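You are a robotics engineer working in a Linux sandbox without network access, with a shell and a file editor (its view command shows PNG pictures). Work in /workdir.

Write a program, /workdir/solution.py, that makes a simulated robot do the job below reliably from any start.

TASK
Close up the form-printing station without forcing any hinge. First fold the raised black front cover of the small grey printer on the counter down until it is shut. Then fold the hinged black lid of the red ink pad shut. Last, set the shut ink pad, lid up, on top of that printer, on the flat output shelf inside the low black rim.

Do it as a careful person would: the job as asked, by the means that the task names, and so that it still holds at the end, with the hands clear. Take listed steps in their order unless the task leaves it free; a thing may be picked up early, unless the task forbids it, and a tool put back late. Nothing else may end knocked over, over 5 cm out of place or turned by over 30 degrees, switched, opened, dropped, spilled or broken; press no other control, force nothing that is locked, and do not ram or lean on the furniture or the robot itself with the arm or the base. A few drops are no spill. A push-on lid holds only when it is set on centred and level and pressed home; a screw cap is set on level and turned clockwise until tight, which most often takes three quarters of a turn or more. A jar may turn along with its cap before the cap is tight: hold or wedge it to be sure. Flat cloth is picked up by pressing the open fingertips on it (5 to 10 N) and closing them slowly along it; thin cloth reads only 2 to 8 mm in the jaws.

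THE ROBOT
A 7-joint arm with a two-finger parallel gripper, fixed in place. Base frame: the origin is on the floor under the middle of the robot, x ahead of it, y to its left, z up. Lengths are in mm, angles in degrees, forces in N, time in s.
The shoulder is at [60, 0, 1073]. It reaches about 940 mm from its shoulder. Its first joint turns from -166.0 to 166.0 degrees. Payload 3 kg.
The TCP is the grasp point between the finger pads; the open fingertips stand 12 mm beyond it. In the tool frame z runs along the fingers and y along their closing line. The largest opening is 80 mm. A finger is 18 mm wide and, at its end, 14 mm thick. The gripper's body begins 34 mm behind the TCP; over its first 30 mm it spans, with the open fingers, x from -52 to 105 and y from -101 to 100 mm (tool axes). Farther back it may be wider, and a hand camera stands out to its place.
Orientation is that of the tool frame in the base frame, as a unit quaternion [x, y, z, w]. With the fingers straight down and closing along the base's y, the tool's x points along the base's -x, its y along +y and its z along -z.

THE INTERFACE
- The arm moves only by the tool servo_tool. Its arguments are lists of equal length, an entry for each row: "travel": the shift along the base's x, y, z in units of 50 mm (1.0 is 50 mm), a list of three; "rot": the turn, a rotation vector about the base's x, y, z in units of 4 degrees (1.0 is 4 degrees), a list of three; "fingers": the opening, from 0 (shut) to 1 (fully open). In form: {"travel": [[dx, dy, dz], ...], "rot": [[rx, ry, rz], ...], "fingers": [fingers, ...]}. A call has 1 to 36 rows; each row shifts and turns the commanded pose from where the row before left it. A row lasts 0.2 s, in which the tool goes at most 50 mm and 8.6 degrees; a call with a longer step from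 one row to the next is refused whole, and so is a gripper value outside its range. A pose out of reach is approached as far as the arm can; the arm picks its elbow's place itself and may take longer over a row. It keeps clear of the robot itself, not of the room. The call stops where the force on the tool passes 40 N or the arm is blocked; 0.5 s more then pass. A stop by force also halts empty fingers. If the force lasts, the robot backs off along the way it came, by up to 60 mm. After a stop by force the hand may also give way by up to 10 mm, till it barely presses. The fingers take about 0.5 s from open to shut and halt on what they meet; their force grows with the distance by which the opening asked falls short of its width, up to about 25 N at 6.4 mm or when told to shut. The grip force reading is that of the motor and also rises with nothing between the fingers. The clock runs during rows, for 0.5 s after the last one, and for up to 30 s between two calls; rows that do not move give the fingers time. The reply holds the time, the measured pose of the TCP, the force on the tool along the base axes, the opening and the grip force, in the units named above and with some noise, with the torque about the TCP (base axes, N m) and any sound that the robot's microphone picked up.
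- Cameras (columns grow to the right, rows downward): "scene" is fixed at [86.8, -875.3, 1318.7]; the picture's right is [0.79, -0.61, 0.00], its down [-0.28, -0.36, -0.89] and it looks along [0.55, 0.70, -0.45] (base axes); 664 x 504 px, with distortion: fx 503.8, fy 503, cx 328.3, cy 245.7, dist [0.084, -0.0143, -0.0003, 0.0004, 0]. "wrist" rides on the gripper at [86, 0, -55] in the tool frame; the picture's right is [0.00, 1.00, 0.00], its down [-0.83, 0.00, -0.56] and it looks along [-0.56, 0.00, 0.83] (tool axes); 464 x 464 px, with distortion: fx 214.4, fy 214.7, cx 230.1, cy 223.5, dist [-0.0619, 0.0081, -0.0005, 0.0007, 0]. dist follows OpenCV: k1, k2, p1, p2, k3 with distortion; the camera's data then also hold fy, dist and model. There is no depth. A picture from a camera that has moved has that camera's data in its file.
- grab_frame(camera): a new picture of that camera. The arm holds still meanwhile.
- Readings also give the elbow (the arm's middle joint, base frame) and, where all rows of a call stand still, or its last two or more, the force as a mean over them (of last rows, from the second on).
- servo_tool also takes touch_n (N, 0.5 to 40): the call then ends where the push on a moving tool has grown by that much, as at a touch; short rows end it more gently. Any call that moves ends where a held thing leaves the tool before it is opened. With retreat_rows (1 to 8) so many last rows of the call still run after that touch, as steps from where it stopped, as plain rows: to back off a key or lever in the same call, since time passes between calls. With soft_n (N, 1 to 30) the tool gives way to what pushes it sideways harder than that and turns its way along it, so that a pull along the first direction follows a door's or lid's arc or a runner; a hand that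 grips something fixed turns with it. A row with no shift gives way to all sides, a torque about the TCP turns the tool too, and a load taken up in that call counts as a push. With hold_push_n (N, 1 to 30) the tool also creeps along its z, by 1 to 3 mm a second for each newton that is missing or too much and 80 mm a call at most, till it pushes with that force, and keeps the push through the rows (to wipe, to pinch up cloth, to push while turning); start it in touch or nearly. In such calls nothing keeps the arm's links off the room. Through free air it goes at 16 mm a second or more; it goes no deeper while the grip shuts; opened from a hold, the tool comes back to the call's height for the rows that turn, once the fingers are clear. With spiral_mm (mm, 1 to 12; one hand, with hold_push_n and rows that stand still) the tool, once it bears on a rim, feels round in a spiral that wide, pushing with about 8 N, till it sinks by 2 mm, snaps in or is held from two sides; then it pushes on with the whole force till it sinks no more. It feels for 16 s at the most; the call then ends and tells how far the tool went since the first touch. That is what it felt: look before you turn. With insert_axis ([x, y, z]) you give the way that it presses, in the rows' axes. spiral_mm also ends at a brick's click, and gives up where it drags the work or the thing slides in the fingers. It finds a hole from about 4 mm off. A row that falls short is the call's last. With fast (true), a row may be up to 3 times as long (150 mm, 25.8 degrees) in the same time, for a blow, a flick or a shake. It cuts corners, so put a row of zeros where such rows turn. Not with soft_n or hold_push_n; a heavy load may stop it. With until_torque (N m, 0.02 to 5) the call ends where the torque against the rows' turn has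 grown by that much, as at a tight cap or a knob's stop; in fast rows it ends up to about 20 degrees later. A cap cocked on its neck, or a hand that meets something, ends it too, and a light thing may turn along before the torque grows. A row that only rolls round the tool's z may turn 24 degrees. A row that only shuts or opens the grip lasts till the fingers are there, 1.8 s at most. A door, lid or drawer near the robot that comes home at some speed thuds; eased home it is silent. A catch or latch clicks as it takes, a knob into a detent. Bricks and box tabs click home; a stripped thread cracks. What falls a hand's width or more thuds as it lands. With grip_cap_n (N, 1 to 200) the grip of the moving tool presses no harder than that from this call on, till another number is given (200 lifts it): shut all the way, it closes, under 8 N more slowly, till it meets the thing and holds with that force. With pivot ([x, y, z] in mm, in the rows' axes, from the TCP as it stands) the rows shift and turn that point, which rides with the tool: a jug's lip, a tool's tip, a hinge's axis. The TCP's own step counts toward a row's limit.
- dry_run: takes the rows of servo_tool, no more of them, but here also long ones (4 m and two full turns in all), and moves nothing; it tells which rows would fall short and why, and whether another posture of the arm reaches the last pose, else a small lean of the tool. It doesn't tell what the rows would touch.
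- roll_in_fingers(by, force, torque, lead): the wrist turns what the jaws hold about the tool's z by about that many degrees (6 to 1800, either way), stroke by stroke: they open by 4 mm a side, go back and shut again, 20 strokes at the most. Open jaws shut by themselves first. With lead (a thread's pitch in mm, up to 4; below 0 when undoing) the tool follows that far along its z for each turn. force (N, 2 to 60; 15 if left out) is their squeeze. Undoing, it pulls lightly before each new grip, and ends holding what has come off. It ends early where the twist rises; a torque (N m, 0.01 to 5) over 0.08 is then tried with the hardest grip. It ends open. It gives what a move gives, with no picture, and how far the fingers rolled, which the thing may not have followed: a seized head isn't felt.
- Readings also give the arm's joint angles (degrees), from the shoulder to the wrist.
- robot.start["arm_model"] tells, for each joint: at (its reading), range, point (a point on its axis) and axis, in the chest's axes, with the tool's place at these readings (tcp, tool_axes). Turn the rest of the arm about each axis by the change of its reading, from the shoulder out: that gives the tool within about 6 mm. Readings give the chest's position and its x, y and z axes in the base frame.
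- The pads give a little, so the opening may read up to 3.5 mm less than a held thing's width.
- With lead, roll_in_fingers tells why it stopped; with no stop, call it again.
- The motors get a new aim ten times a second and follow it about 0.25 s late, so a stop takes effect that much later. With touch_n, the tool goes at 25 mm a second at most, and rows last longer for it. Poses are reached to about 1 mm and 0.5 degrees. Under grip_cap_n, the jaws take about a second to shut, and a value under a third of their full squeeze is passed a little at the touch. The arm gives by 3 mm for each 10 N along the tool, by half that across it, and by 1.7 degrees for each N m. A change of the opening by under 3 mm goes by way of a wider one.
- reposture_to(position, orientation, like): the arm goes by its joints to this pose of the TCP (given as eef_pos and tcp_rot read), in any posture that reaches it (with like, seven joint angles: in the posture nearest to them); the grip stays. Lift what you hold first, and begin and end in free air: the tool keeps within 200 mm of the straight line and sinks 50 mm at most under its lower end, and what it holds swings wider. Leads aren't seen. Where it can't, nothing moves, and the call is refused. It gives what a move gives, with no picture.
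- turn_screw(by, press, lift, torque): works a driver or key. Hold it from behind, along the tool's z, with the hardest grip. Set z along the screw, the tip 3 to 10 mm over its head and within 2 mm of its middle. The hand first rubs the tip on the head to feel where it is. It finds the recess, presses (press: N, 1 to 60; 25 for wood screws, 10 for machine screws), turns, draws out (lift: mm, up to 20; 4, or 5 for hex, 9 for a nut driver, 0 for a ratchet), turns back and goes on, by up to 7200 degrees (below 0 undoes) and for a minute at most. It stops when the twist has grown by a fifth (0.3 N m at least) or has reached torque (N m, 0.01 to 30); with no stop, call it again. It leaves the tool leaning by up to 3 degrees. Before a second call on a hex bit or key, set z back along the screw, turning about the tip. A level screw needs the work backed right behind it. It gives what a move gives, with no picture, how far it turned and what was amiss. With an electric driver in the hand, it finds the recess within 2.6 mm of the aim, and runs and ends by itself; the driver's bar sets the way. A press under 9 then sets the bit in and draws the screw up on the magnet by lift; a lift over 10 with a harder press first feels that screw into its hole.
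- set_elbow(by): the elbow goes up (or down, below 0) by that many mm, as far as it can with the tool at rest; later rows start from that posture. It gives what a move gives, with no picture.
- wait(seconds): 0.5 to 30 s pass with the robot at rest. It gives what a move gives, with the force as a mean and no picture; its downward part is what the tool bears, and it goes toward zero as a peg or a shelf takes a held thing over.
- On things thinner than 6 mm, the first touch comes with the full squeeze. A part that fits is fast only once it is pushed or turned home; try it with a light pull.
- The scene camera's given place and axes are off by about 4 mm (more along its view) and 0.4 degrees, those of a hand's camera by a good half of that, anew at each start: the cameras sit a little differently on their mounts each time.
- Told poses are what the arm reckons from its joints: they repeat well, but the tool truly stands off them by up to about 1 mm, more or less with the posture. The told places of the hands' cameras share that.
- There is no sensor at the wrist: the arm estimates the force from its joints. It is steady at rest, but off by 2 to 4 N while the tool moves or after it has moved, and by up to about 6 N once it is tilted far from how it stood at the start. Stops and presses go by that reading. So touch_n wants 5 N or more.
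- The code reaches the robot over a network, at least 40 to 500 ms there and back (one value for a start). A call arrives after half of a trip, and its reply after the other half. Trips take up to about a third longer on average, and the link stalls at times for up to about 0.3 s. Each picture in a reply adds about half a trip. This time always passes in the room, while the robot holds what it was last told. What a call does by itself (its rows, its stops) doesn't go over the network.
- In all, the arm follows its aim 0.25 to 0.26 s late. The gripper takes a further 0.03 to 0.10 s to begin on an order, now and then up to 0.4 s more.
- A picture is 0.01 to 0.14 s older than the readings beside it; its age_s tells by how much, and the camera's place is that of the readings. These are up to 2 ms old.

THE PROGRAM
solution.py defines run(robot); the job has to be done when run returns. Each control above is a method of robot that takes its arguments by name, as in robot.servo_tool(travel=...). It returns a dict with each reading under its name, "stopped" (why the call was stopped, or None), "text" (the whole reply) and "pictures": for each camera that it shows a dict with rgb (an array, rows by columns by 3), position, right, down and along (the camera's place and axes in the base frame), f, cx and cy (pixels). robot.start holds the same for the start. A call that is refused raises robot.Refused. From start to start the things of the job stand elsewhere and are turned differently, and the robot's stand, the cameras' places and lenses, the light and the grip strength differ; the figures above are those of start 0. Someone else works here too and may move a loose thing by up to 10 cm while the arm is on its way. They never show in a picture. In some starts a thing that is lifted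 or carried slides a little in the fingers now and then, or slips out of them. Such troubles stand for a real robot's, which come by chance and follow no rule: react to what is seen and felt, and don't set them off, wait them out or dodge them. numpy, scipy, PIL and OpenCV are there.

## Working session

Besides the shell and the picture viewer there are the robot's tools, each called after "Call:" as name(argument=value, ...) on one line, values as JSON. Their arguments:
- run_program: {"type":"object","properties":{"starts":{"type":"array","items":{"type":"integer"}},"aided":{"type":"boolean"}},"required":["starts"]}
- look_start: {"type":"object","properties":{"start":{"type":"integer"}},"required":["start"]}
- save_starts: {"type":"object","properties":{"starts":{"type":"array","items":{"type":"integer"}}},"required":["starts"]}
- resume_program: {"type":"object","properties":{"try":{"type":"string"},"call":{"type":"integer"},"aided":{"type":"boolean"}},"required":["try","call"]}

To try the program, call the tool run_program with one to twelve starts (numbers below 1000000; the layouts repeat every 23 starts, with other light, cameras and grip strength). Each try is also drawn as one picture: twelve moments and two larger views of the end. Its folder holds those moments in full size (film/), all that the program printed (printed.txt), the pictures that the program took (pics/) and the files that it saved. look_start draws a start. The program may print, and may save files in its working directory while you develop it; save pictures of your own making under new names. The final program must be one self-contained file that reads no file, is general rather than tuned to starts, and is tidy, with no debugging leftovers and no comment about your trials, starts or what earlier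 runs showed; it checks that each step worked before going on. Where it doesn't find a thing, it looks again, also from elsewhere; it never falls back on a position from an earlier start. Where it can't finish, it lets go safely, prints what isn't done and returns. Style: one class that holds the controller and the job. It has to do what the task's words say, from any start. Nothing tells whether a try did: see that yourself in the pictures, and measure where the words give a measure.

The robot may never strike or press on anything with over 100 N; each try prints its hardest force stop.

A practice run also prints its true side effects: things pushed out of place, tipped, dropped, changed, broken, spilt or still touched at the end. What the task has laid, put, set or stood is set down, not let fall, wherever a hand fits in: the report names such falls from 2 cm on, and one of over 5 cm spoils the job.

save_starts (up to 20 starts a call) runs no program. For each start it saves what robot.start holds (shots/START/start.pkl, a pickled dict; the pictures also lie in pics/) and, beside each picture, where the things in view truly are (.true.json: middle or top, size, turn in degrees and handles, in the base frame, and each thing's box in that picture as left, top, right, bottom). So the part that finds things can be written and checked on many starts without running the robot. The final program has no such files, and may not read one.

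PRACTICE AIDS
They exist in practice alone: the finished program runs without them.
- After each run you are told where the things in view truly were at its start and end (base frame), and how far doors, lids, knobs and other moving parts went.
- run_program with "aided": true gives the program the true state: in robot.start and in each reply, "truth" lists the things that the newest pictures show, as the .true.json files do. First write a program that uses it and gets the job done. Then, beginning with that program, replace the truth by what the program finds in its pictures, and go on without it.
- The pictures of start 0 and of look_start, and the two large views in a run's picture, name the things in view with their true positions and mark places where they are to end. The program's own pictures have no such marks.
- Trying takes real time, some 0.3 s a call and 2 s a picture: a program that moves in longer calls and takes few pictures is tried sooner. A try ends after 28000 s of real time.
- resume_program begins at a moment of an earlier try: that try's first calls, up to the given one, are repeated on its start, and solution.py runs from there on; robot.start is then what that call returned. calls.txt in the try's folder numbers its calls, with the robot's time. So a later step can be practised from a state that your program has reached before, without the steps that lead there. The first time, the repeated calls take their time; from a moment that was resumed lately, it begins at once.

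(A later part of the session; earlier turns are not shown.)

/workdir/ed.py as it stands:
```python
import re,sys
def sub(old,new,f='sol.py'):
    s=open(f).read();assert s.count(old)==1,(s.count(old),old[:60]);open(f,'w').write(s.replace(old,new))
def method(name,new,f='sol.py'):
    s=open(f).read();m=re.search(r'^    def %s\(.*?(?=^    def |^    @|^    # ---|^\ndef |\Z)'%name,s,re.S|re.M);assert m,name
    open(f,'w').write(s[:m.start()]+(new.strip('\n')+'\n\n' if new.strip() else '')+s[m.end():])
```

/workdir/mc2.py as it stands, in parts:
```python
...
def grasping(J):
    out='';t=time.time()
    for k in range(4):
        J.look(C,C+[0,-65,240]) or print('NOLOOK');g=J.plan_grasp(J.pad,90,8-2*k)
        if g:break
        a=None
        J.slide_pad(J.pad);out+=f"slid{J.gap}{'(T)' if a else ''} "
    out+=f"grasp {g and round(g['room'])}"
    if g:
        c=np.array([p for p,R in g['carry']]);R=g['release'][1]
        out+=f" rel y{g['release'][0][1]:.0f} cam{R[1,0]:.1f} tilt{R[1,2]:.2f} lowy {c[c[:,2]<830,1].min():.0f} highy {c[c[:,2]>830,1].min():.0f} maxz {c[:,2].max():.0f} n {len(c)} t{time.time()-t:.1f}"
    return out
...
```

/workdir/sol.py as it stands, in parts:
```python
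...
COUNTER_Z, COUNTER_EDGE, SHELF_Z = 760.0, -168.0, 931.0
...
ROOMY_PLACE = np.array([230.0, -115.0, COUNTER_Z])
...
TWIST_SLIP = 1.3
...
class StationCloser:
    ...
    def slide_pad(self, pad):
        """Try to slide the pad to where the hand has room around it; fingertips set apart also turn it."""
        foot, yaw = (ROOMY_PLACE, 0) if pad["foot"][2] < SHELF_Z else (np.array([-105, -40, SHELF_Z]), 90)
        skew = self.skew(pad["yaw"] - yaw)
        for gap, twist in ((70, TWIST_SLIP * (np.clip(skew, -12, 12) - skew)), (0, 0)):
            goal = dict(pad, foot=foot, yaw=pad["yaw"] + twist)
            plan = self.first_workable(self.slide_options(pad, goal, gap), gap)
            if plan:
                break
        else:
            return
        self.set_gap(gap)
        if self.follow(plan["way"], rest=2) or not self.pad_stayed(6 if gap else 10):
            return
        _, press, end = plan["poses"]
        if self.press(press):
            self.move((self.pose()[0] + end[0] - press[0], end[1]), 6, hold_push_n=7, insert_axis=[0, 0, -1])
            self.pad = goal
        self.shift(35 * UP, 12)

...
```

```bash
cd /workdir && export OMP_NUM_THREADS=1 OPENBLAS_NUM_THREADS=1; cat > e52.py <<'E'
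from ed import *
sub('''        """Try to slide the pad to where the hand has room around it; fingertips set apart also turn it."""
        foot, yaw = (ROOMY_PLACE, 0) if pad["foot"][2] < SHELF_Z else (np.array([-105, -40, SHELF_Z]), 90)
        skew = self.skew(pad["yaw"] - yaw)
        for gap, twist in ((70, TWIST_SLIP * (np.clip(skew, -12, 12) - skew)), (0, 0)):
            goal = dict(pad, foot=foot, yaw=pad["yaw"] + twist)
''','''        """Try to slide the pad to where the hand has room around it.

        Fingertips set apart also turn it square; on the counter, its hinge had best go away from the robot.
        """
        if pad["foot"][2] > COUNTER_Z:
            foot, skews = np.array([-105, -40, SHELF_Z]), [self.skew(pad["yaw"] - 90)]
        else:
            foot, skews = ROOMY_PLACE, [np.clip((pad["yaw"] + 180) % 360 - 180, -115, 115), self.skew(pad["yaw"])]
        for gap, skew in [*((70, skew) for skew in skews), (0, 0)]:
            goal = dict(pad, foot=foot, yaw=pad["yaw"] + TWIST_SLIP * (np.clip(skew, -12, 12) - skew))
''')
sub('''        J.slide_pad(J.pad);out+=f"slid{J.gap}{'(T)' if a else ''} "''','''        y0=J.pad['yaw'];J.slide_pad(J.pad);J.pad['yaw']=y0+(J.pad['yaw']-y0)/1.3;out+=f"slid{J.gap}>{(J.pad['yaw']+180)%360-180:.0f} "''','mc2.py')
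sub('''n {len(c)} t''','''n {len(c)} over {0.008*np.maximum(-118-c[:,1],0).sum():.1f} t''','mc2.py')
E
python3 e52.py; (timeout 570 python3 mc2.py 0 48 > a.txt &  timeout 570 python3 mc2.py 60 42 > b.txt; wait); cat a.txt b.txt | sed -e 's/(short)//g' -e 's/ maxz 98.//' -e 's/ rel / /'
```

```text
0 s0 [216. -79.] -46 lid 11 slid0>-46 grasp 12 y0 cam-1.0 tilt0.00 lowy -115 highy -100 n 70 over 0.0 t2.3
1 s1 [ 226. -109.] 10 lid 14 grasp 15 y-48 cam0.9 tilt0.50 lowy -110 highy -110 n 42 over 0.0 t1.0
2 s2 [201. -87.] -67 lid 14 slid0>-67 slid70>-12 slid70>-12 grasp 3 y-48 cam0.8 tilt0.57 lowy -115 highy -100 n 48 over 0.0 t2.2
3 s3 [231. -91.] 168 lid 14 slid70>168 grasp 18 y-48 cam1.0 tilt0.26 lowy -130 highy -130 n 71 over 4.9 t2.7
4 s4 [ 203. -105.] -66 lid 14 slid0>-66 slid70>-12 grasp 11 y-25 cam1.0 tilt0.17 lowy -135 highy -135 n 47 over 2.2 t3.0
5 s5 [ 227. -125.] 174 lid 11 grasp 8 y0 cam0.8 tilt0.57 lowy -125 highy -100 n 92 over 0.3 t3.5
6 s6 [ 253. -122.] -93 lid 11 slid70>-12 grasp 11 y-25 cam1.0 tilt0.17 lowy -135 highy -135 n 47 over 2.2 t1.6
7 s7 [229. -78.] -56 lid 13 slid0>-56 grasp 6 y-25 cam-1.0 tilt0.09 lowy -115 highy -100 n 67 over 0.0 t3.7
8 s8 [232. -76.] 91 lid 11 slid0>91 slid70>12 grasp 21 y0 cam0.9 tilt0.42 lowy -115 highy -115 n 45 over 0.0 t2.8
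9 s9 [223. -98.] 116 lid 8 slid0>116 slid70>13 grasp 18 y0 cam0.9 tilt0.50 lowy -115 highy -110 n 46 over 0.0 t2.6
10 s10 [220. -88.] 106 lid 12 slid0>106 slid70>12 grasp 11 y-25 cam-1.0 tilt-0.09 lowy -115 highy -100 n 46 over 0.0 t2.8
11 s11 [212. -95.] 167 lid 13 slid0>167 grasp 18 y-48 cam1.0 tilt0.26 lowy -130 highy -130 n 71 over 4.9 t4.2
12 s12 [221. -94.] 1 lid 7 slid0>1 grasp 19 y0 cam0.9 tilt0.42 lowy -115 highy -115 n 46 over 0.0 t1.9
13 s13 [ 202. -110.] -79 lid 5 slid0>-79 slid70>-12 grasp 11 y-25 cam-1.0 tilt-0.09 lowy -115 highy -100 n 49 over 0.0 t1.8
14 s14 [223. -87.] 155 lid 14 slid0>155 grasp 17 y-48 cam1.0 tilt0.26 lowy -130 highy -130 n 73 over 5.1 t2.4
15 s15 [230. -57.] 164 lid 14 slid0>164 grasp 19 y-48 cam1.0 tilt0.26 lowy -130 highy -130 n 72 over 5.0 t4.7
16 s16 [221. -91.] -172 lid 14 slid0>-172 grasp 9 y-48 cam0.9 tilt0.34 lowy -125 highy -125 n 67 over 1.2 t3.4
17 s17 [ 198. -126.] -1 lid 5 slid0>-1 grasp 14 y0 cam0.8 tilt0.57 lowy -115 highy -100 n 49 over 0.0 t1.2
18 s18 [213. -91.] 85 lid 7 slid0>85 slid70>12 grasp 12 y0 cam0.8 tilt0.57 lowy -115 highy -100 n 47 over 0.0 t1.5
19 s19 [191. -92.] -109 lid 14 slid0>-109 slid70>-12 grasp 9 y-48 cam1.0 tilt0.26 lowy -130 highy -130 n 45 over 2.4 t1.7
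20 s20 [ 214. -117.] 63 lid 10 slid0>63 slid70>12 grasp 12 y0 cam0.8 tilt0.57 lowy -115 highy -100 n 47 over 0.0 t2.7
21 s21 [ 204. -128.] -180 lid 13 grasp 32 y-48 cam0.9 tilt0.34 lowy -128 highy -125 n 68 over 3.5 t4.5
22 s22 [ 214. -123.] 160 lid 14 grasp 23 y0 cam-1.0 tilt0.00 lowy -123 highy -100 n 46 over 0.2 t0.4
23 s0 [221. -91.] -54 lid 13 grasp 8 y-48 cam-1.0 tilt-0.26 lowy -135 highy -135 n 66 over 3.0 t1.4
24 s1 [ 240. -131.] -60 lid 13 slid70>-12 slid70>-12 grasp 4 y-48 cam0.9 tilt0.50 lowy -115 highy -110 n 47 over 0.0 t1.0
25 s2 [ 174. -135.] -102 lid 9 slid0>-102 slid70>-12 slid70>-12 grasp 3 y-48 cam0.8 tilt0.57 lowy -115 highy -100 n 48 over 0.0 t4.5
26 s3 [ 224. -110.] -156 lid 6 slid0>-156 slid70>-53 slid70>-12 grasp 9 y-48 cam1.0 tilt0.26 lowy -130 highy -130 n 45 over 2.4 t2.5
27 s4 [215. -98.] 144 lid 14 grasp 10 y-25 cam-1.0 tilt0.17 lowy -98 highy -100 n 42 over 0.0 t0.5
28 s5 [ 202. -116.] 7 lid 13 slid0>7 grasp 19 y-25 cam0.9 tilt0.50 lowy -115 highy -110 n 46 over 0.0 t1.8
29 s6 [ 190. -121.] -173 lid 14 grasp 16 y-25 cam-1.0 tilt0.17 lowy -121 highy -100 n 48 over 0.1 t0.6
30 s7 [ 199. -123.] -36 lid 14 grasp 13 y0 cam1.0 tilt0.17 lowy -135 highy -135 n 52 over 3.1 t1.8
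31 s8 [221. -64.] -166 lid 14 slid0>-166 grasp 10 y-48 cam1.0 tilt0.17 lowy -135 highy -135 n 65 over 3.4 t1.4
32 s9 [198. -63.] 170 lid 10 slid0>170 grasp 18 y-48 cam1.0 tilt0.26 lowy -130 highy -130 n 71 over 4.9 t3.7
33 s10 [217. -75.] 147 lid 14 slid0>147 grasp 19 y0 cam-1.0 tilt0.00 lowy -115 highy -100 n 46 over 0.0 t1.3
34 s11 [248. -84.] 104 lid 14 slid0>104 slid70>12 grasp 18 y0 cam0.9 tilt0.50 lowy -115 highy -110 n 46 over 0.0 t1.7
35 s12 [201. -87.] 157 lid 14 slid0>157 grasp 8 y-48 cam-1.0 tilt0.09 lowy -115 highy -100 n 45 over 0.0 t4.5
36 s13 [ 192. -114.] -6 lid 14 grasp 14 y-48 cam-1.0 tilt-0.17 lowy -120 highy -120 n 45 over 0.2 t1.2
37 s14 [245. -93.] 177 lid 14 slid70>177 grasp 19 y-48 cam0.9 tilt0.34 lowy -125 highy -125 n 70 over 1.9 t3.1
38 s15 [ 223. -109.] 79 lid 8 slid70>12 grasp 18 y0 cam0.9 tilt0.50 lowy -115 highy -110 n 46 over 0.0 t0.7
39 s16 [225. -78.] -131 lid 14 slid0>-131 slid70>-28 slid70>-12 grasp 7 y-48 cam0.9 tilt0.34 lowy -125 highy -125 n 43 over 0.8 t2.9
40 s17 [221. -99.] 37 lid 9 slid0>37 grasp 8 y-48 cam-0.9 tilt0.34 lowy -115 highy -100 n 43 over 0.0 t1.1
41 s18 [ 198. -101.] -90 lid 14 slid0>-90 slid70>-12 grasp 9 y-48 cam1.0 tilt0.26 lowy -130 highy -130 n 45 over 2.4 t1.9
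42 s19 [218. -96.] 154 lid 14 grasp 10 y0 cam0.9 tilt0.50 lowy -110 highy -130 n 88 over 4.6 t3.1
43 s20 [ 248. -130.] -173 lid 8 grasp 16 y-48 cam1.0 tilt0.26 lowy -130 highy -130 n 66 over 4.9 t0.7
44 s21 [ 229. -114.] -115 lid 14 slid70>-12 grasp 9 y-48 cam1.0 tilt0.26 lowy -130 highy -130 n 45 over 2.4 t0.8
45 s22 [236. -80.] 95 lid 12 slid0>95 slid70>12 grasp 11 y-25 cam-1.0 tilt-0.09 lowy -115 highy -100 n 46 over 0.0 t1.6
46 s0 [ 209. -101.] -89 lid 14 slid0>-89 slid70>-12 grasp 11 y-25 cam-1.0 tilt-0.09 lowy -115 highy -100 n 49 over 0.0 t1.6
47 s1 [ 215. -102.] 77 lid 9 slid0>77 slid70>12 grasp 12 y-25 cam0.8 tilt0.57 lowy -115 highy -100 n 46 over 0.0 t1.4
60 s14 [ 199. -132.] -160 lid 14 grasp 20 y-48 cam0.9 tilt0.34 lowy -132 highy -125 n 65 over 4.0 t9.3
61 s15 [236. -66.] -94 lid 11 slid0>-94 slid70>-12 grasp 9 y-48 cam1.0 tilt0.26 lowy -130 highy -130 n 45 over 2.4 t2.7
62 s16 [185. -48.] -172 lid 9 slid0>-172 slid0>-172 grasp 10 y-48 cam0.9 tilt0.34 lowy -125 highy -125 n 67 over 1.2 t4.8
63 s17 [ 226. -114.] -118 lid 7 slid70>-15 slid70>-12 grasp 7 y-48 cam0.9 tilt0.34 lowy -125 highy -125 n 43 over 0.8 t1.0
64 s18 [234. -82.] 102 lid 12 slid0>102 slid70>12 grasp 12 y0 cam0.8 tilt0.57 lowy -115 highy -100 n 47 over 0.0 t1.7
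65 s19 [ 192. -130.] -128 lid 7 slid0>-128 slid70>-25 slid70>-12 grasp 9 y-48 cam1.0 tilt0.26 lowy -130 highy -130 n 45 over 2.4 t2.2
66 s20 [244. -85.] 126 lid 14 slid0>126 slid70>23 grasp 12 y0 cam0.9 tilt0.50 lowy -115 highy -110 n 44 over 0.0 t1.8
67 s21 [ 212. -122.] 5 lid 14 grasp 18 y-48 cam0.9 tilt0.34 lowy -125 highy -125 n 41 over 1.1 t0.6
68 s22 [ 231. -126.] -105 lid 14 slid70>-12 grasp 11 y-25 cam-1.0 tilt-0.09 lowy -115 highy -100 n 49 over 0.0 t1.4
69 s0 [237. -80.] 131 lid 12 slid0>131 grasp 12 y-25 cam-1.0 tilt-0.09 lowy -115 highy -100 n 40 over 0.0 t2.5
70 s1 [ 176. -130.] -95 lid 14 slid0>-95 slid70>-12 grasp 4 y-48 cam0.9 tilt0.50 lowy -115 highy -110 n 47 over 0.0 t1.8
71 s2 [188. -80.] 94 lid 7 slid0>94 slid70>12 grasp 12 y-48 cam0.8 tilt0.57 lowy -115 highy -100 n 45 over 0.0 t1.6
72 s3 [ 236. -130.] -75 lid 14 slid70>-12 grasp 9 y-48 cam1.0 tilt0.26 lowy -130 highy -130 n 45 over 2.4 t0.8
73 s4 [ 224. -103.] -83 lid 14 slid70>-12 grasp 11 y-25 cam1.0 tilt0.17 lowy -135 highy -135 n 47 over 2.2 t1.1
74 s5 [ 165. -114.] -87 lid 11 slid0>-87 slid70>-12 grasp 7 y-48 cam0.9 tilt0.34 lowy -125 highy -125 n 43 over 0.8 t1.7
75 s6 [210. -65.] 121 lid 13 slid0>121 slid70>18 grasp 22 y0 cam0.9 tilt0.42 lowy -115 highy -115 n 44 over 0.0 t2.7
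76 s7 [ 202. -115.] -160 lid 14 grasp 15 y-48 cam-1.0 tilt0.00 lowy -115 highy -100 n 51 over 0.0 t0.7
77 s8 [ 200. -102.] -40 lid None slid0>-40 grasp 9 y-48 cam1.0 tilt0.17 lowy -135 highy -135 n 47 over 2.3 t1.0
78 s9 [ 207. -101.] 29 lid 7 slid0>29 grasp 12 y-25 cam0.9 tilt0.42 lowy -115 highy -115 n 41 over 0.0 t1.5
79 s10 [222. -96.] -143 lid 14 grasp 8 y-48 cam-1.0 tilt-0.17 lowy -120 highy -120 n 52 over 0.2 t0.7
80 s11 [239. -74.] -99 lid 5 slid0>-99 slid70>-12 grasp 9 y-48 cam1.0 tilt0.26 lowy -130 highy -130 n 45 over 2.4 t2.2
81 s12 [ 215. -113.] 148 lid 11 grasp 12 y0 cam-1.0 tilt0.26 lowy -113 highy -100 n 44 over 0.0 t0.7
82 s13 [241. -92.] 85 lid 14 slid0>85 slid70>12 grasp 11 y-25 cam-1.0 tilt-0.09 lowy -115 highy -100 n 46 over 0.0 t3.6
83 s14 [196. -99.] -91 lid 14 slid0>-91 slid70>-12 grasp 9 y-48 cam1.0 tilt0.26 lowy -130 highy -130 n 45 over 2.4 t2.8
84 s15 [ 247. -105.] -78 lid 10 slid70>-12 grasp 9 y-48 cam1.0 tilt0.26 lowy -130 highy -130 n 45 over 2.4 t0.8
85 s16 [185. -65.] -116 lid 5 slid0>-116 slid70>-13 grasp 7 y-48 cam0.9 tilt0.34 lowy -125 highy -125 n 43 over 0.8 t1.5
86 s17 [206. -96.] 106 lid 12 slid0>106 slid70>12 grasp 12 y0 cam0.8 tilt0.57 lowy -115 highy -100 n 47 over 0.0 t1.9
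87 s18 [222. -90.] -112 lid 14 slid0>-112 slid70>-12 grasp 9 y-48 cam1.0 tilt0.26 lowy -130 highy -130 n 45 over 2.4 t2.2
88 s19 [ 176. -102.] -106 lid 5 slid0>-106 slid70>-12 grasp 9 y-48 cam1.0 tilt0.26 lowy -130 highy -130 n 45 over 2.4 t1.8
89 s20 [ 190. -103.] 87 lid 4 slid0>87 slid70>12 grasp 12 y0 cam0.8 tilt0.57 lowy -115 highy -100 n 47 over 0.0 t1.4
90 s21 [205. -76.] 146 lid 13 slid0>146 grasp 14 y-48 cam1.0 tilt0.26 lowy -130 highy -130 n 74 over 5.2 t1.7
91 s22 [ 236. -115.] 121 lid 8 slid70>18 grasp 12 y-25 cam-1.0 tilt-0.09 lowy -115 highy -100 n 45 over 0.0 t0.8
92 s0 [ 240. -127.] -54 lid 14 slid70>-12 grasp 11 y-25 cam-1.0 tilt-0.09 lowy -115 highy -100 n 49 over 0.0 t0.9
93 s1 [215. -65.] -160 lid 10 slid0>-160 slid70>-57 slid70>-12 grasp 4 y-48 cam0.9 tilt0.50 lowy -115 highy -110 n 47 over 0.0 t1.6
94 s2 [202. -81.] -122 lid 14 slid0>-122 slid70>-19 slid70>-12 grasp 3 y-48 cam0.8 tilt0.57 lowy -115 highy -100 n 48 over 0.0 t1.5
95 s3 [207. -92.] -8 lid 4 slid0>-8 grasp 9 y-25 cam0.9 tilt0.42 lowy -115 highy -115 n 47 over 0.0 t1.9
96 s4 [223. -79.] 67 lid 7 slid0>67 slid70>12 grasp 21 y0 cam0.9 tilt0.42 lowy -115 highy -115 n 45 over 0.0 t3.9
97 s5 [ 232. -124.] -164 lid 11 grasp 9 y-48 cam0.9 tilt0.34 lowy -125 highy -125 n 66 over 2.6 t0.4
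98 s6 [ 194. -126.] -54 lid 14 slid0>-54 grasp 9 y-25 cam1.0 tilt0.17 lowy -135 highy -135 n 53 over 2.5 t2.3
99 s7 [226. -76.] 4 lid None slid70>4 grasp 19 y0 cam0.9 tilt0.42 lowy -115 highy -115 n 46 over 0.0 t1.3
100 s8 [211. -94.] -133 lid 14 slid0>-133 grasp 11 y-48 cam-1.0 tilt0.17 lowy -130 highy -100 n 58 over 2.2 t1.7
101 s9 [ 239. -104.] 152 lid 12 grasp 13 y-48 cam1.0 tilt0.26 lowy -130 highy -130 n 73 over 2.8 t1.0
```

```bash
cd /workdir && wc -l sol.py && sed -n 1,330p sol.py
```

```text
980 sol.py
"""Close up the form-printing station: shut the printer's cover, shut the ink pad, shelve the pad.

Lengths are in mm and angles in degrees. Once the printer has been found, all geometry is in the
station frame: its origin is on the floor under the middle of the cover's hinge, x points out of
the printer's front, y away from the counter's edge and z up. A pose is (position, rotation matrix),
a box is (middle, rotation matrix, half sizes) and a path is a list of poses, one for each row.
"""
import functools
import itertools

import cv2
import numpy as np
from scipy.ndimage import map_coordinates
from scipy.spatial.transform import Rotation

X, Y, UP = np.eye(3)
COUNTER_Z, COUNTER_EDGE, SHELF_Z = 760.0, -168.0, 931.0
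SHELF_LOW, SHELF_HIGH = np.array([-190, -118]), np.array([-82, 118])
PAD_HALF = np.array([55.0, 36.0, 8.0])
OPEN = 80.0
# How high the pad is carried over a surface, and from how high it is eased down.
LIFT, HOVER = 40 * UP, 15 * UP

# Boxes are listed by two opposite corners.
# Where the middle of the ink pad's underside may be: on the free counter, or on the printer.
FREE_COUNTER = ((104, -170, COUNTER_Z), (340, 0, COUNTER_Z))
PRINTER_TOP = ((-190, -180, SHELF_Z), (0, 120, SHELF_Z))
# Where the camera goes to look at them, from their middles; it looks aslant at the printer, whose top glares.
COUNTER_EYES = ((0, -65, 240), (-50, -130, 210), (70, -120, 210), (0, -90, 330), (-70, -30, 220))
PRINTER_EYES = ((0, -130, 210), (70, -120, 210), (0, -65, 240), (0, -90, 330), (-50, -130, 210))
# Where it goes, from an open pad, to see the black lid against the counter and not against the dark floor.
LID_EYES = ((0, -190, 170), (-60, -150, 190), (60, -150, 190))
# Where the hand has the most room around the pad.
ROOMY_PLACE = np.array([230.0, -115.0, COUNTER_Z])
# How much farther than the pad the fingertips turn when they twist it on a surface.
TWIST_SLIP = 1.3
# The room that the open pad may take up.
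PAD_ROOM = ((121, -200, COUNTER_Z), (340, 0, 842))
# The open pad's tray and felt in its own frame (the hinge is toward y), and its lid from the hinge.
TRAY, FELT = ((-55, -36, 0), (55, 36, 7.5)), ((-50.6, -31.5, 7.5), (50.6, 31.5, 10.2))
LID = ((0.5, -54.6, 0.2), (71.5, 54.6, 8))
# Dark marks on the printer's top: the paper slot and the rim's faces that look toward the robot.
MARKS = [((-77.5, -155, 930.8), (-72.5, 155, 931)), ((-191, -125, 931), (-115, -124.8, 942)),
         ((-191, 121, 931), (-115, 121.2, 942)), ((-189.7, -121, 931), (-189.5, 121, 953))]
# What the fingertips may work on: the counter and the printer's body.
SURFACES = [((-260, -168, 700), (1500, 260, 760)), ((-196, -178, 760), (-8, 200, 931))]
# What nothing may touch: the printer's tray, cheek and rim, the paper stack and its top sheets,
# the dishes with their food, the copier and the wall.
OBSTACLES = [((0, -150, 783), (121, 175, 820)), ((0, -179, 760), (84, -151, 832)),
             ((-195, -125, 931), (-190, 125, 954)), ((-195, -125, 931), (-115, -121, 943)),
             ((133, 6, 760), (416, 240, 1055)), ((280, 0, 890), (416, 240, 1055)), ((120, -26, 980), (280, 240, 1030)),
             ((311, -115, 760), (440, 10, 788)), ((322, -150, 760), (440, 10, 792)),
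             ((340, -220, 760), (440, 10, 800)), ((331, -115, 760), (440, 10, 813)),
             ((346, -185, 760), (1500, 260, 815)), ((-950, -480, 0), (-295, 260, 1035)),
             ((-1000, 245, 0), (1500, 300, 2000))]
# The hand in the tool frame: body, upper body, connectors, side box, camera stalk and camera.
HAND = [((-23, -101, -62), (23, 101, -34)), ((-31, -102, -108), (31, 102, -62)),
        ((-36, -95, -150), (36, 95, -108)), ((-52, -21, -90), (-25, 21, -45)),
        ((31, -5, -97), (78, 5, -68)), ((76, -14, -81), (108, 14, -47))]
CAMERA = np.array([86.0, 0.0, -54.0])
# One finger in the tool frame, with y counted outward from its pad: tip, middle and root.
FINGER = [((-8.5, 0, -10), (8.5, 13.5, 12)), ((-9.5, 2, -22), (9.5, 21, -10)),
          ((-11, 8, -34), (11, 27, -22))]
# Two edges of a finger's dark pad that the wrist camera sees against the light finger.
FINGER_EDGES = [((9.7, 8.8, 8), (9.7, 8.9, -4.3)), ((7.7, 7.6, -6.4), (-5.3, 7.6, -6.4))]
WRIST_BACK, WRIST_ASIDE, WRIST_REACH = 207.0, 88.0, 700.0


class StationCloser:
    def __init__(self, robot):
        self.robot = robot
        self.reading = robot.start
        self.origin, self.axes = np.zeros(3), np.eye(3)
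        self.mount = None
        self.gap = OPEN
        self.surfaces, self.obstacles = [], []
        self.cover_angle = None
        self.pad, self.doubted, self.lost_hold = None, [], False
        self.hand_points = self.skin([self.box(*corners) for corners in HAND], 15)

    # ------------------------------------------------------------------ geometry

    @staticmethod
    def turn(axis, angle):
        return Rotation.from_rotvec(np.multiply.outer(angle, axis), degrees=True).as_matrix()

    @staticmethod
    def skew(angle):
        """The angle as the least turn between two oblongs."""
        return (angle + 90) % 180 - 90

    @staticmethod
    def box(low, high):
        low, high = np.array(low, float), np.array(high, float)
        return (low + high) / 2, np.eye(3), (high - low) / 2

    @staticmethod
    def placed(boxes, position, rotation):
        return [(position + rotation @ middle, rotation @ axes, half) for middle, axes, half in boxes]

    @staticmethod
    def skin(boxes, spacing):
        """Points spread over the boxes' faces."""
        points = []
        for middle, axes, half in boxes:
            grid = np.array(list(itertools.product(*[np.linspace(-1, 1, int(2 * h / spacing) + 2) for h in half])))
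            points.append(middle + (grid[(abs(grid) == 1).any(1)] * half) @ axes.T)
        return np.concatenate(points)

    @staticmethod
    def distance(points, boxes):
        """Signed distance from each point to the nearest box."""
        nearest = np.full(points.shape[:-1], 1000, np.float32)
        flat = points.reshape(-1, 3).T.astype(np.float32)
        for middle, axes, half in boxes:
            beyond = abs(np.float32(axes.T) @ flat - np.float32(middle @ axes)[:, None]) - np.float32(half)[:, None]
            signed = np.sqrt((np.maximum(beyond, 0) ** 2).sum(0)) + np.minimum(beyond.max(0), 0)
            nearest = np.minimum(nearest, signed.reshape(nearest.shape))
        return nearest

    def tool(self, spin, lean=(0, 0)):
        """Fingers down with the camera toward `spin`; the wrist leans by `lean` toward x and y."""
        return self.turn([-lean[1], lean[0], 0], 1) @ self.turn(UP, spin) @ np.diag([1.0, -1.0, -1.0])

    def finger_boxes(self, gap):
        boxes = [self.box(*corners) for corners in FINGER]
        return [((middle + Y * gap / 2) * [1, side, 1], axes, half)
                for middle, axes, half in boxes for side in (-1, 1)]

    def cover(self):
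        """A flap: its hinge, its axes when shut (outward, along the hinge, off its face) and its panel."""
        return dict(hinge=921 * UP, axes=self.turn(Y, 62.4), panel=self.box((3, -149, -1), (104, 149, 3)))

    def lid(self, pad):
        axes = self.turn(UP, pad["yaw"])
        return dict(hinge=pad["foot"] + axes @ [0, 37, 8], axes=axes @ self.turn(UP, -90),
                    panel=self.box(*LID))

    def flap_box(self, flap, angle):
        return self.placed([flap["panel"]], flap["hinge"], flap["axes"] @ self.turn(-Y, angle))[0]

    def cover_boxes(self):
        return [] if self.cover_angle is None else [self.flap_box(self.cover(), self.cover_angle)]

    def pad_boxes(self, pad):
        if not pad:
            return []
        axes = self.turn(UP, pad["yaw"])
        if pad["angle"] == 0:
            return [(pad["foot"] + UP * PAD_HALF[2], axes, PAD_HALF)]
        base = self.placed([self.box(*FELT), self.box(*TRAY)], pad["foot"], axes)
        return [*base, self.flap_box(self.lid(pad), pad["angle"])]

    def movables(self):
        """The cover and the ink pad, as they were last known to stand."""
        return self.cover_boxes() + self.pad_boxes(self.pad)

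    # ------------------------------------------------------------------ planning

    def clearance(self, poses, gap, movables, touching=False, held=()):
        """Room around the hand at each pose; `touching` lets the fingers meet what they work on."""
        positions = np.array([pose[0] for pose in poses])[:, None]
        rotations = np.array([pose[1].T for pose in poses])
        fingers = positions + self.skin([*self.finger_boxes(gap), *held], 24) @ rotations
        wrist = positions + np.outer([-150, -200, -245], UP) @ rotations
        everything = self.obstacles + self.surfaces + movables
        return np.min([self.distance(positions + self.hand_points @ rotations, everything).min(1),
                       self.distance(wrist, everything).min(1) - 46,
                       self.distance(fingers, self.obstacles if touching else everything).min(1)], 0)

    def arm(self, joints):
        """The tool's pose, and each joint's point and axis, at these joint angles."""
        model = self.robot.start["arm_model"]
        rotation = self.axes.T @ np.transpose(self.robot.start["chest axes"])
        shift = self.axes.T @ (np.array(self.robot.start["chest position"]) - self.origin)
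        turns = Rotation.from_rotvec(np.array(model["axis"]) * (joints - model["at"])[:, None], degrees=True)
        points, axes = [], []
        for point, axis, turn in zip(model["point"], model["axis"], turns.as_matrix()):
            points.append(shift + rotation @ point)
            axes.append(rotation @ axis)
            rotation = rotation @ turn
            shift = points[-1] - rotation @ point
        frame = rotation @ np.transpose(model["tool_axes"])
        return shift + rotation @ model["tcp"], frame, np.array(points), np.array(axes)

    def rehearse(self, joints, path, check_room=True):
        """The joint angles after following a path, or None where the arm can't or would brush something."""
        low, high = np.transpose(self.robot.start["arm_model"]["range"])
        low, high = np.minimum(low + 5, joints - 2), np.maximum(high - 5, joints + 2)
        links = []
        for position, rotation in path:
            for _ in range(2):
                tcp, frame, points, axes = self.arm(joints)
                jacobian = np.vstack([np.cross(axes, tcp - points).T / 300, axes.T])
                error = np.r_[(position - tcp) / 300, Rotation.from_matrix(rotation @ frame.T).as_rotvec()]
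                step = jacobian.T @ np.linalg.solve(jacobian @ jacobian.T + 1e-4 * np.eye(6), error)
                joints = joints + np.degrees(step)
            stretched = np.linalg.norm(points[4] - points[0]) > WRIST_REACH + 10
            if stretched or abs(error).max() > 0.03 or (joints < low).any() or (joints > high).any():
                return None
            links.append([*np.linspace(points[4], points[3], 5), points[4] + 25 * axes[5], points[4] - 25 * axes[5]])
        if check_room and self.distance(np.array(links), self.obstacles + self.surfaces).min() < 68:
            return None
        return joints

    def stretch(self, pose):
        """About how far the wrist must be from the shoulder to hold this pose."""
        shoulder = self.arm(self.joints())[2][0]
        span = pose[1].T @ (pose[0] - WRIST_BACK * pose[1][:, 2] - shoulder)
        return np.hypot(np.hypot(*span[:2]) - WRIST_ASIDE, span[2])

    def line(self, start, goal, step, long_way=False):
        """Rows of at most `step` from one pose to another; the tool may roll the long way round."""
        change = start[1].T @ goal[1]
        swing = np.cross(UP, change[:, 2])
        swing *= np.degrees(np.arccos(np.clip(change[2, 2], -1, 1))) / max(np.linalg.norm(swing), 1e-9)
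        rest = self.turn(swing, -1) @ change
        roll = np.degrees(np.arctan2(rest[1, 0], rest[0, 0]))
        roll -= np.copysign(360, roll) * long_way
        rows = max(np.linalg.norm(goal[0] - start[0]) / step, np.linalg.norm([*swing, roll]) / min(7, step / 2))
        shares = np.linspace(0, 1, int(rows) + 2)[1:]
        return list(zip(start[0] + np.outer(shares, goal[0] - start[0]),
                        start[1] @ self.turn(swing, shares) @ self.turn(UP, roll * shares)))

    def chain(self, poses, step):
        return [pose for start, goal in zip(poses, poses[1:]) for pose in self.line(start, goal, step)]

    @staticmethod
    def ways(start, goal):
        """Corner points from place to place: out toward the robot and up, across, and in again."""
        ways = set()
        for edge, height in itertools.product((np.inf, -70, -100, -115, -130, -148, -175, -220),
                                              (0, 900, 950, 1000, 1050, 1110)):
            out, back = ([(x, min(y, edge), z + share * max(height - z, 0)) for share in (0.15, 1)]
                         for x, y, z in (start, goal))
            halfway = tuple(np.mean([out[1], back[1]], 0))
            ways |= {(tuple(start), first, out[1], middle, back[1], last, tuple(goal))
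                     for first, middle, last in itertools.product(out, (out[1], halfway), back)}
        return sorted(ways)

    def route(self, joints, start, goal, gap, held=()):
        """A short, roomy way that keeps a held thing over the counter: (path, last joint angles), or None."""
        step, margins = 30, (10, 5) if held else (18, 11)
        for long_way in (False, True):
            if self.rehearse(joints, self.line(start, goal, step, long_way), False) is not None:
                break
        else:
            return None
        boxes = self.cover_boxes() + ([] if held else self.pad_boxes(self.pad))
        ends = self.clearance([start, goal], gap, boxes, held=held)

        @functools.cache
        def leg(*corners):
            """The rows between two corners, each (place, which end's turn), and the margins that they keep."""
            first, last = ((np.array(place), (start, goal)[end][1]) for place, end in corners)
            rolls = corners[0][1] != corners[1][1]
            rows = self.line(first, last, step if rolls else 0.7 * step, long_way and rolls)
            away = np.linalg.norm(np.array([row[0] for row in rows])[:, None] - [start[0], goal[0]], axis=2)
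            room = self.clearance(rows, gap, boxes, held=held) + 2
            kept = [m for m in margins if (room >= np.minimum((ends + away * m / 150).min(1), m)).all()]
            return rows + rows[-1:], kept

        def cost(choice):
            margin, way = choice
            overhang = max(0, COUNTER_EDGE + 70 - min(place[1] for place in way[1:-1])) if held else 0
            length = np.linalg.norm(np.diff(way, axis=0), axis=1).sum()
            return length + len(set(way)) + 12 * overhang + 6e4 / margin ** 2

        for margin, way in sorted(itertools.product(margins, self.ways(start[0], goal[0])), key=cost):
            corners = list(zip(way, (0, 0, 0, 0, 1, 1, 1)))
            pairs = [pair for pair in zip(corners, corners[1:]) if pair[0] != pair[1]]
            if all(margin in leg(*pair)[1] for pair in pairs):
                path = [row for pair in pairs for row in leg(*pair)[0]]
                after = self.rehearse(joints, path)
                if after is not None:
                    return path, after
        return None

    def first_workable(self, options, gap):
        """The first option whose poses the arm can get to and go through, with the way there."""
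        for option in itertools.islice(options, 40):
            poses = option["poses"]
            way = self.route(self.joints(), self.pose(), poses[0], gap)
            if way and self.rehearse(way[1], self.chain([poses[0], *poses], 25)) is not None:
                return dict(option, way=way[0])
        return None

    @staticmethod
    def backed(pose, length):
        return pose[0] - length * pose[1][:, 2], pose[1]

    def roll_cost(self, rotation):
        return 0.5 * (1 - rotation[:, 0] @ self.pose()[1][:, 0])

    # ------------------------------------------------------------------ moving

    def pose(self):
        return (self.axes.T @ (np.array(self.reading["eef_pos"]) - self.origin),
                self.axes.T @ Rotation.from_quat(self.reading["tcp_rot"]).as_matrix())

    def joints(self):
        return np.array(self.reading["joint angles"])

    def follow(self, path, rest=1, **options):
        """Move along a path and settle; tells why the robot stopped early, if it did."""
        poses = [self.pose(), *self.line(self.pose(), path[0], 40), *path[1:], *path[-1:] * rest]
        travel = np.diff([pose[0] for pose in poses], axis=0) @ self.axes.T / 50
        turns = Rotation.from_matrix([b[1] @ a[1].T for a, b in zip(poses, poses[1:])])
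        rot = turns.as_rotvec(degrees=True) @ self.axes.T / 4
        for rows in np.array_split(np.arange(len(travel)), -(-len(travel) // 36)):
            self.reading = self.robot.servo_tool(travel=travel[rows].tolist(), rot=rot[rows].tolist(),
                                                 fingers=[self.gap / OPEN] * len(rows), **options)
            if self.reading["stopped"]:
                return self.reading["stopped"]
        return None

    def move(self, goal, step, **options):
        return self.follow(self.line(self.pose(), goal, step), **options)

    def shift(self, offset, step, **options):
        position, rotation = self.pose()
        return self.move((position + offset, rotation), step, **options)

    def set_gap(self, gap):
        if gap != self.gap:
            self.gap = gap
            self.follow([self.pose()], rest=3)

    def straighten_wrist(self):
        """Bring back a wrist that has bent over the wrong way, from where no straight move leads to a grip."""
```

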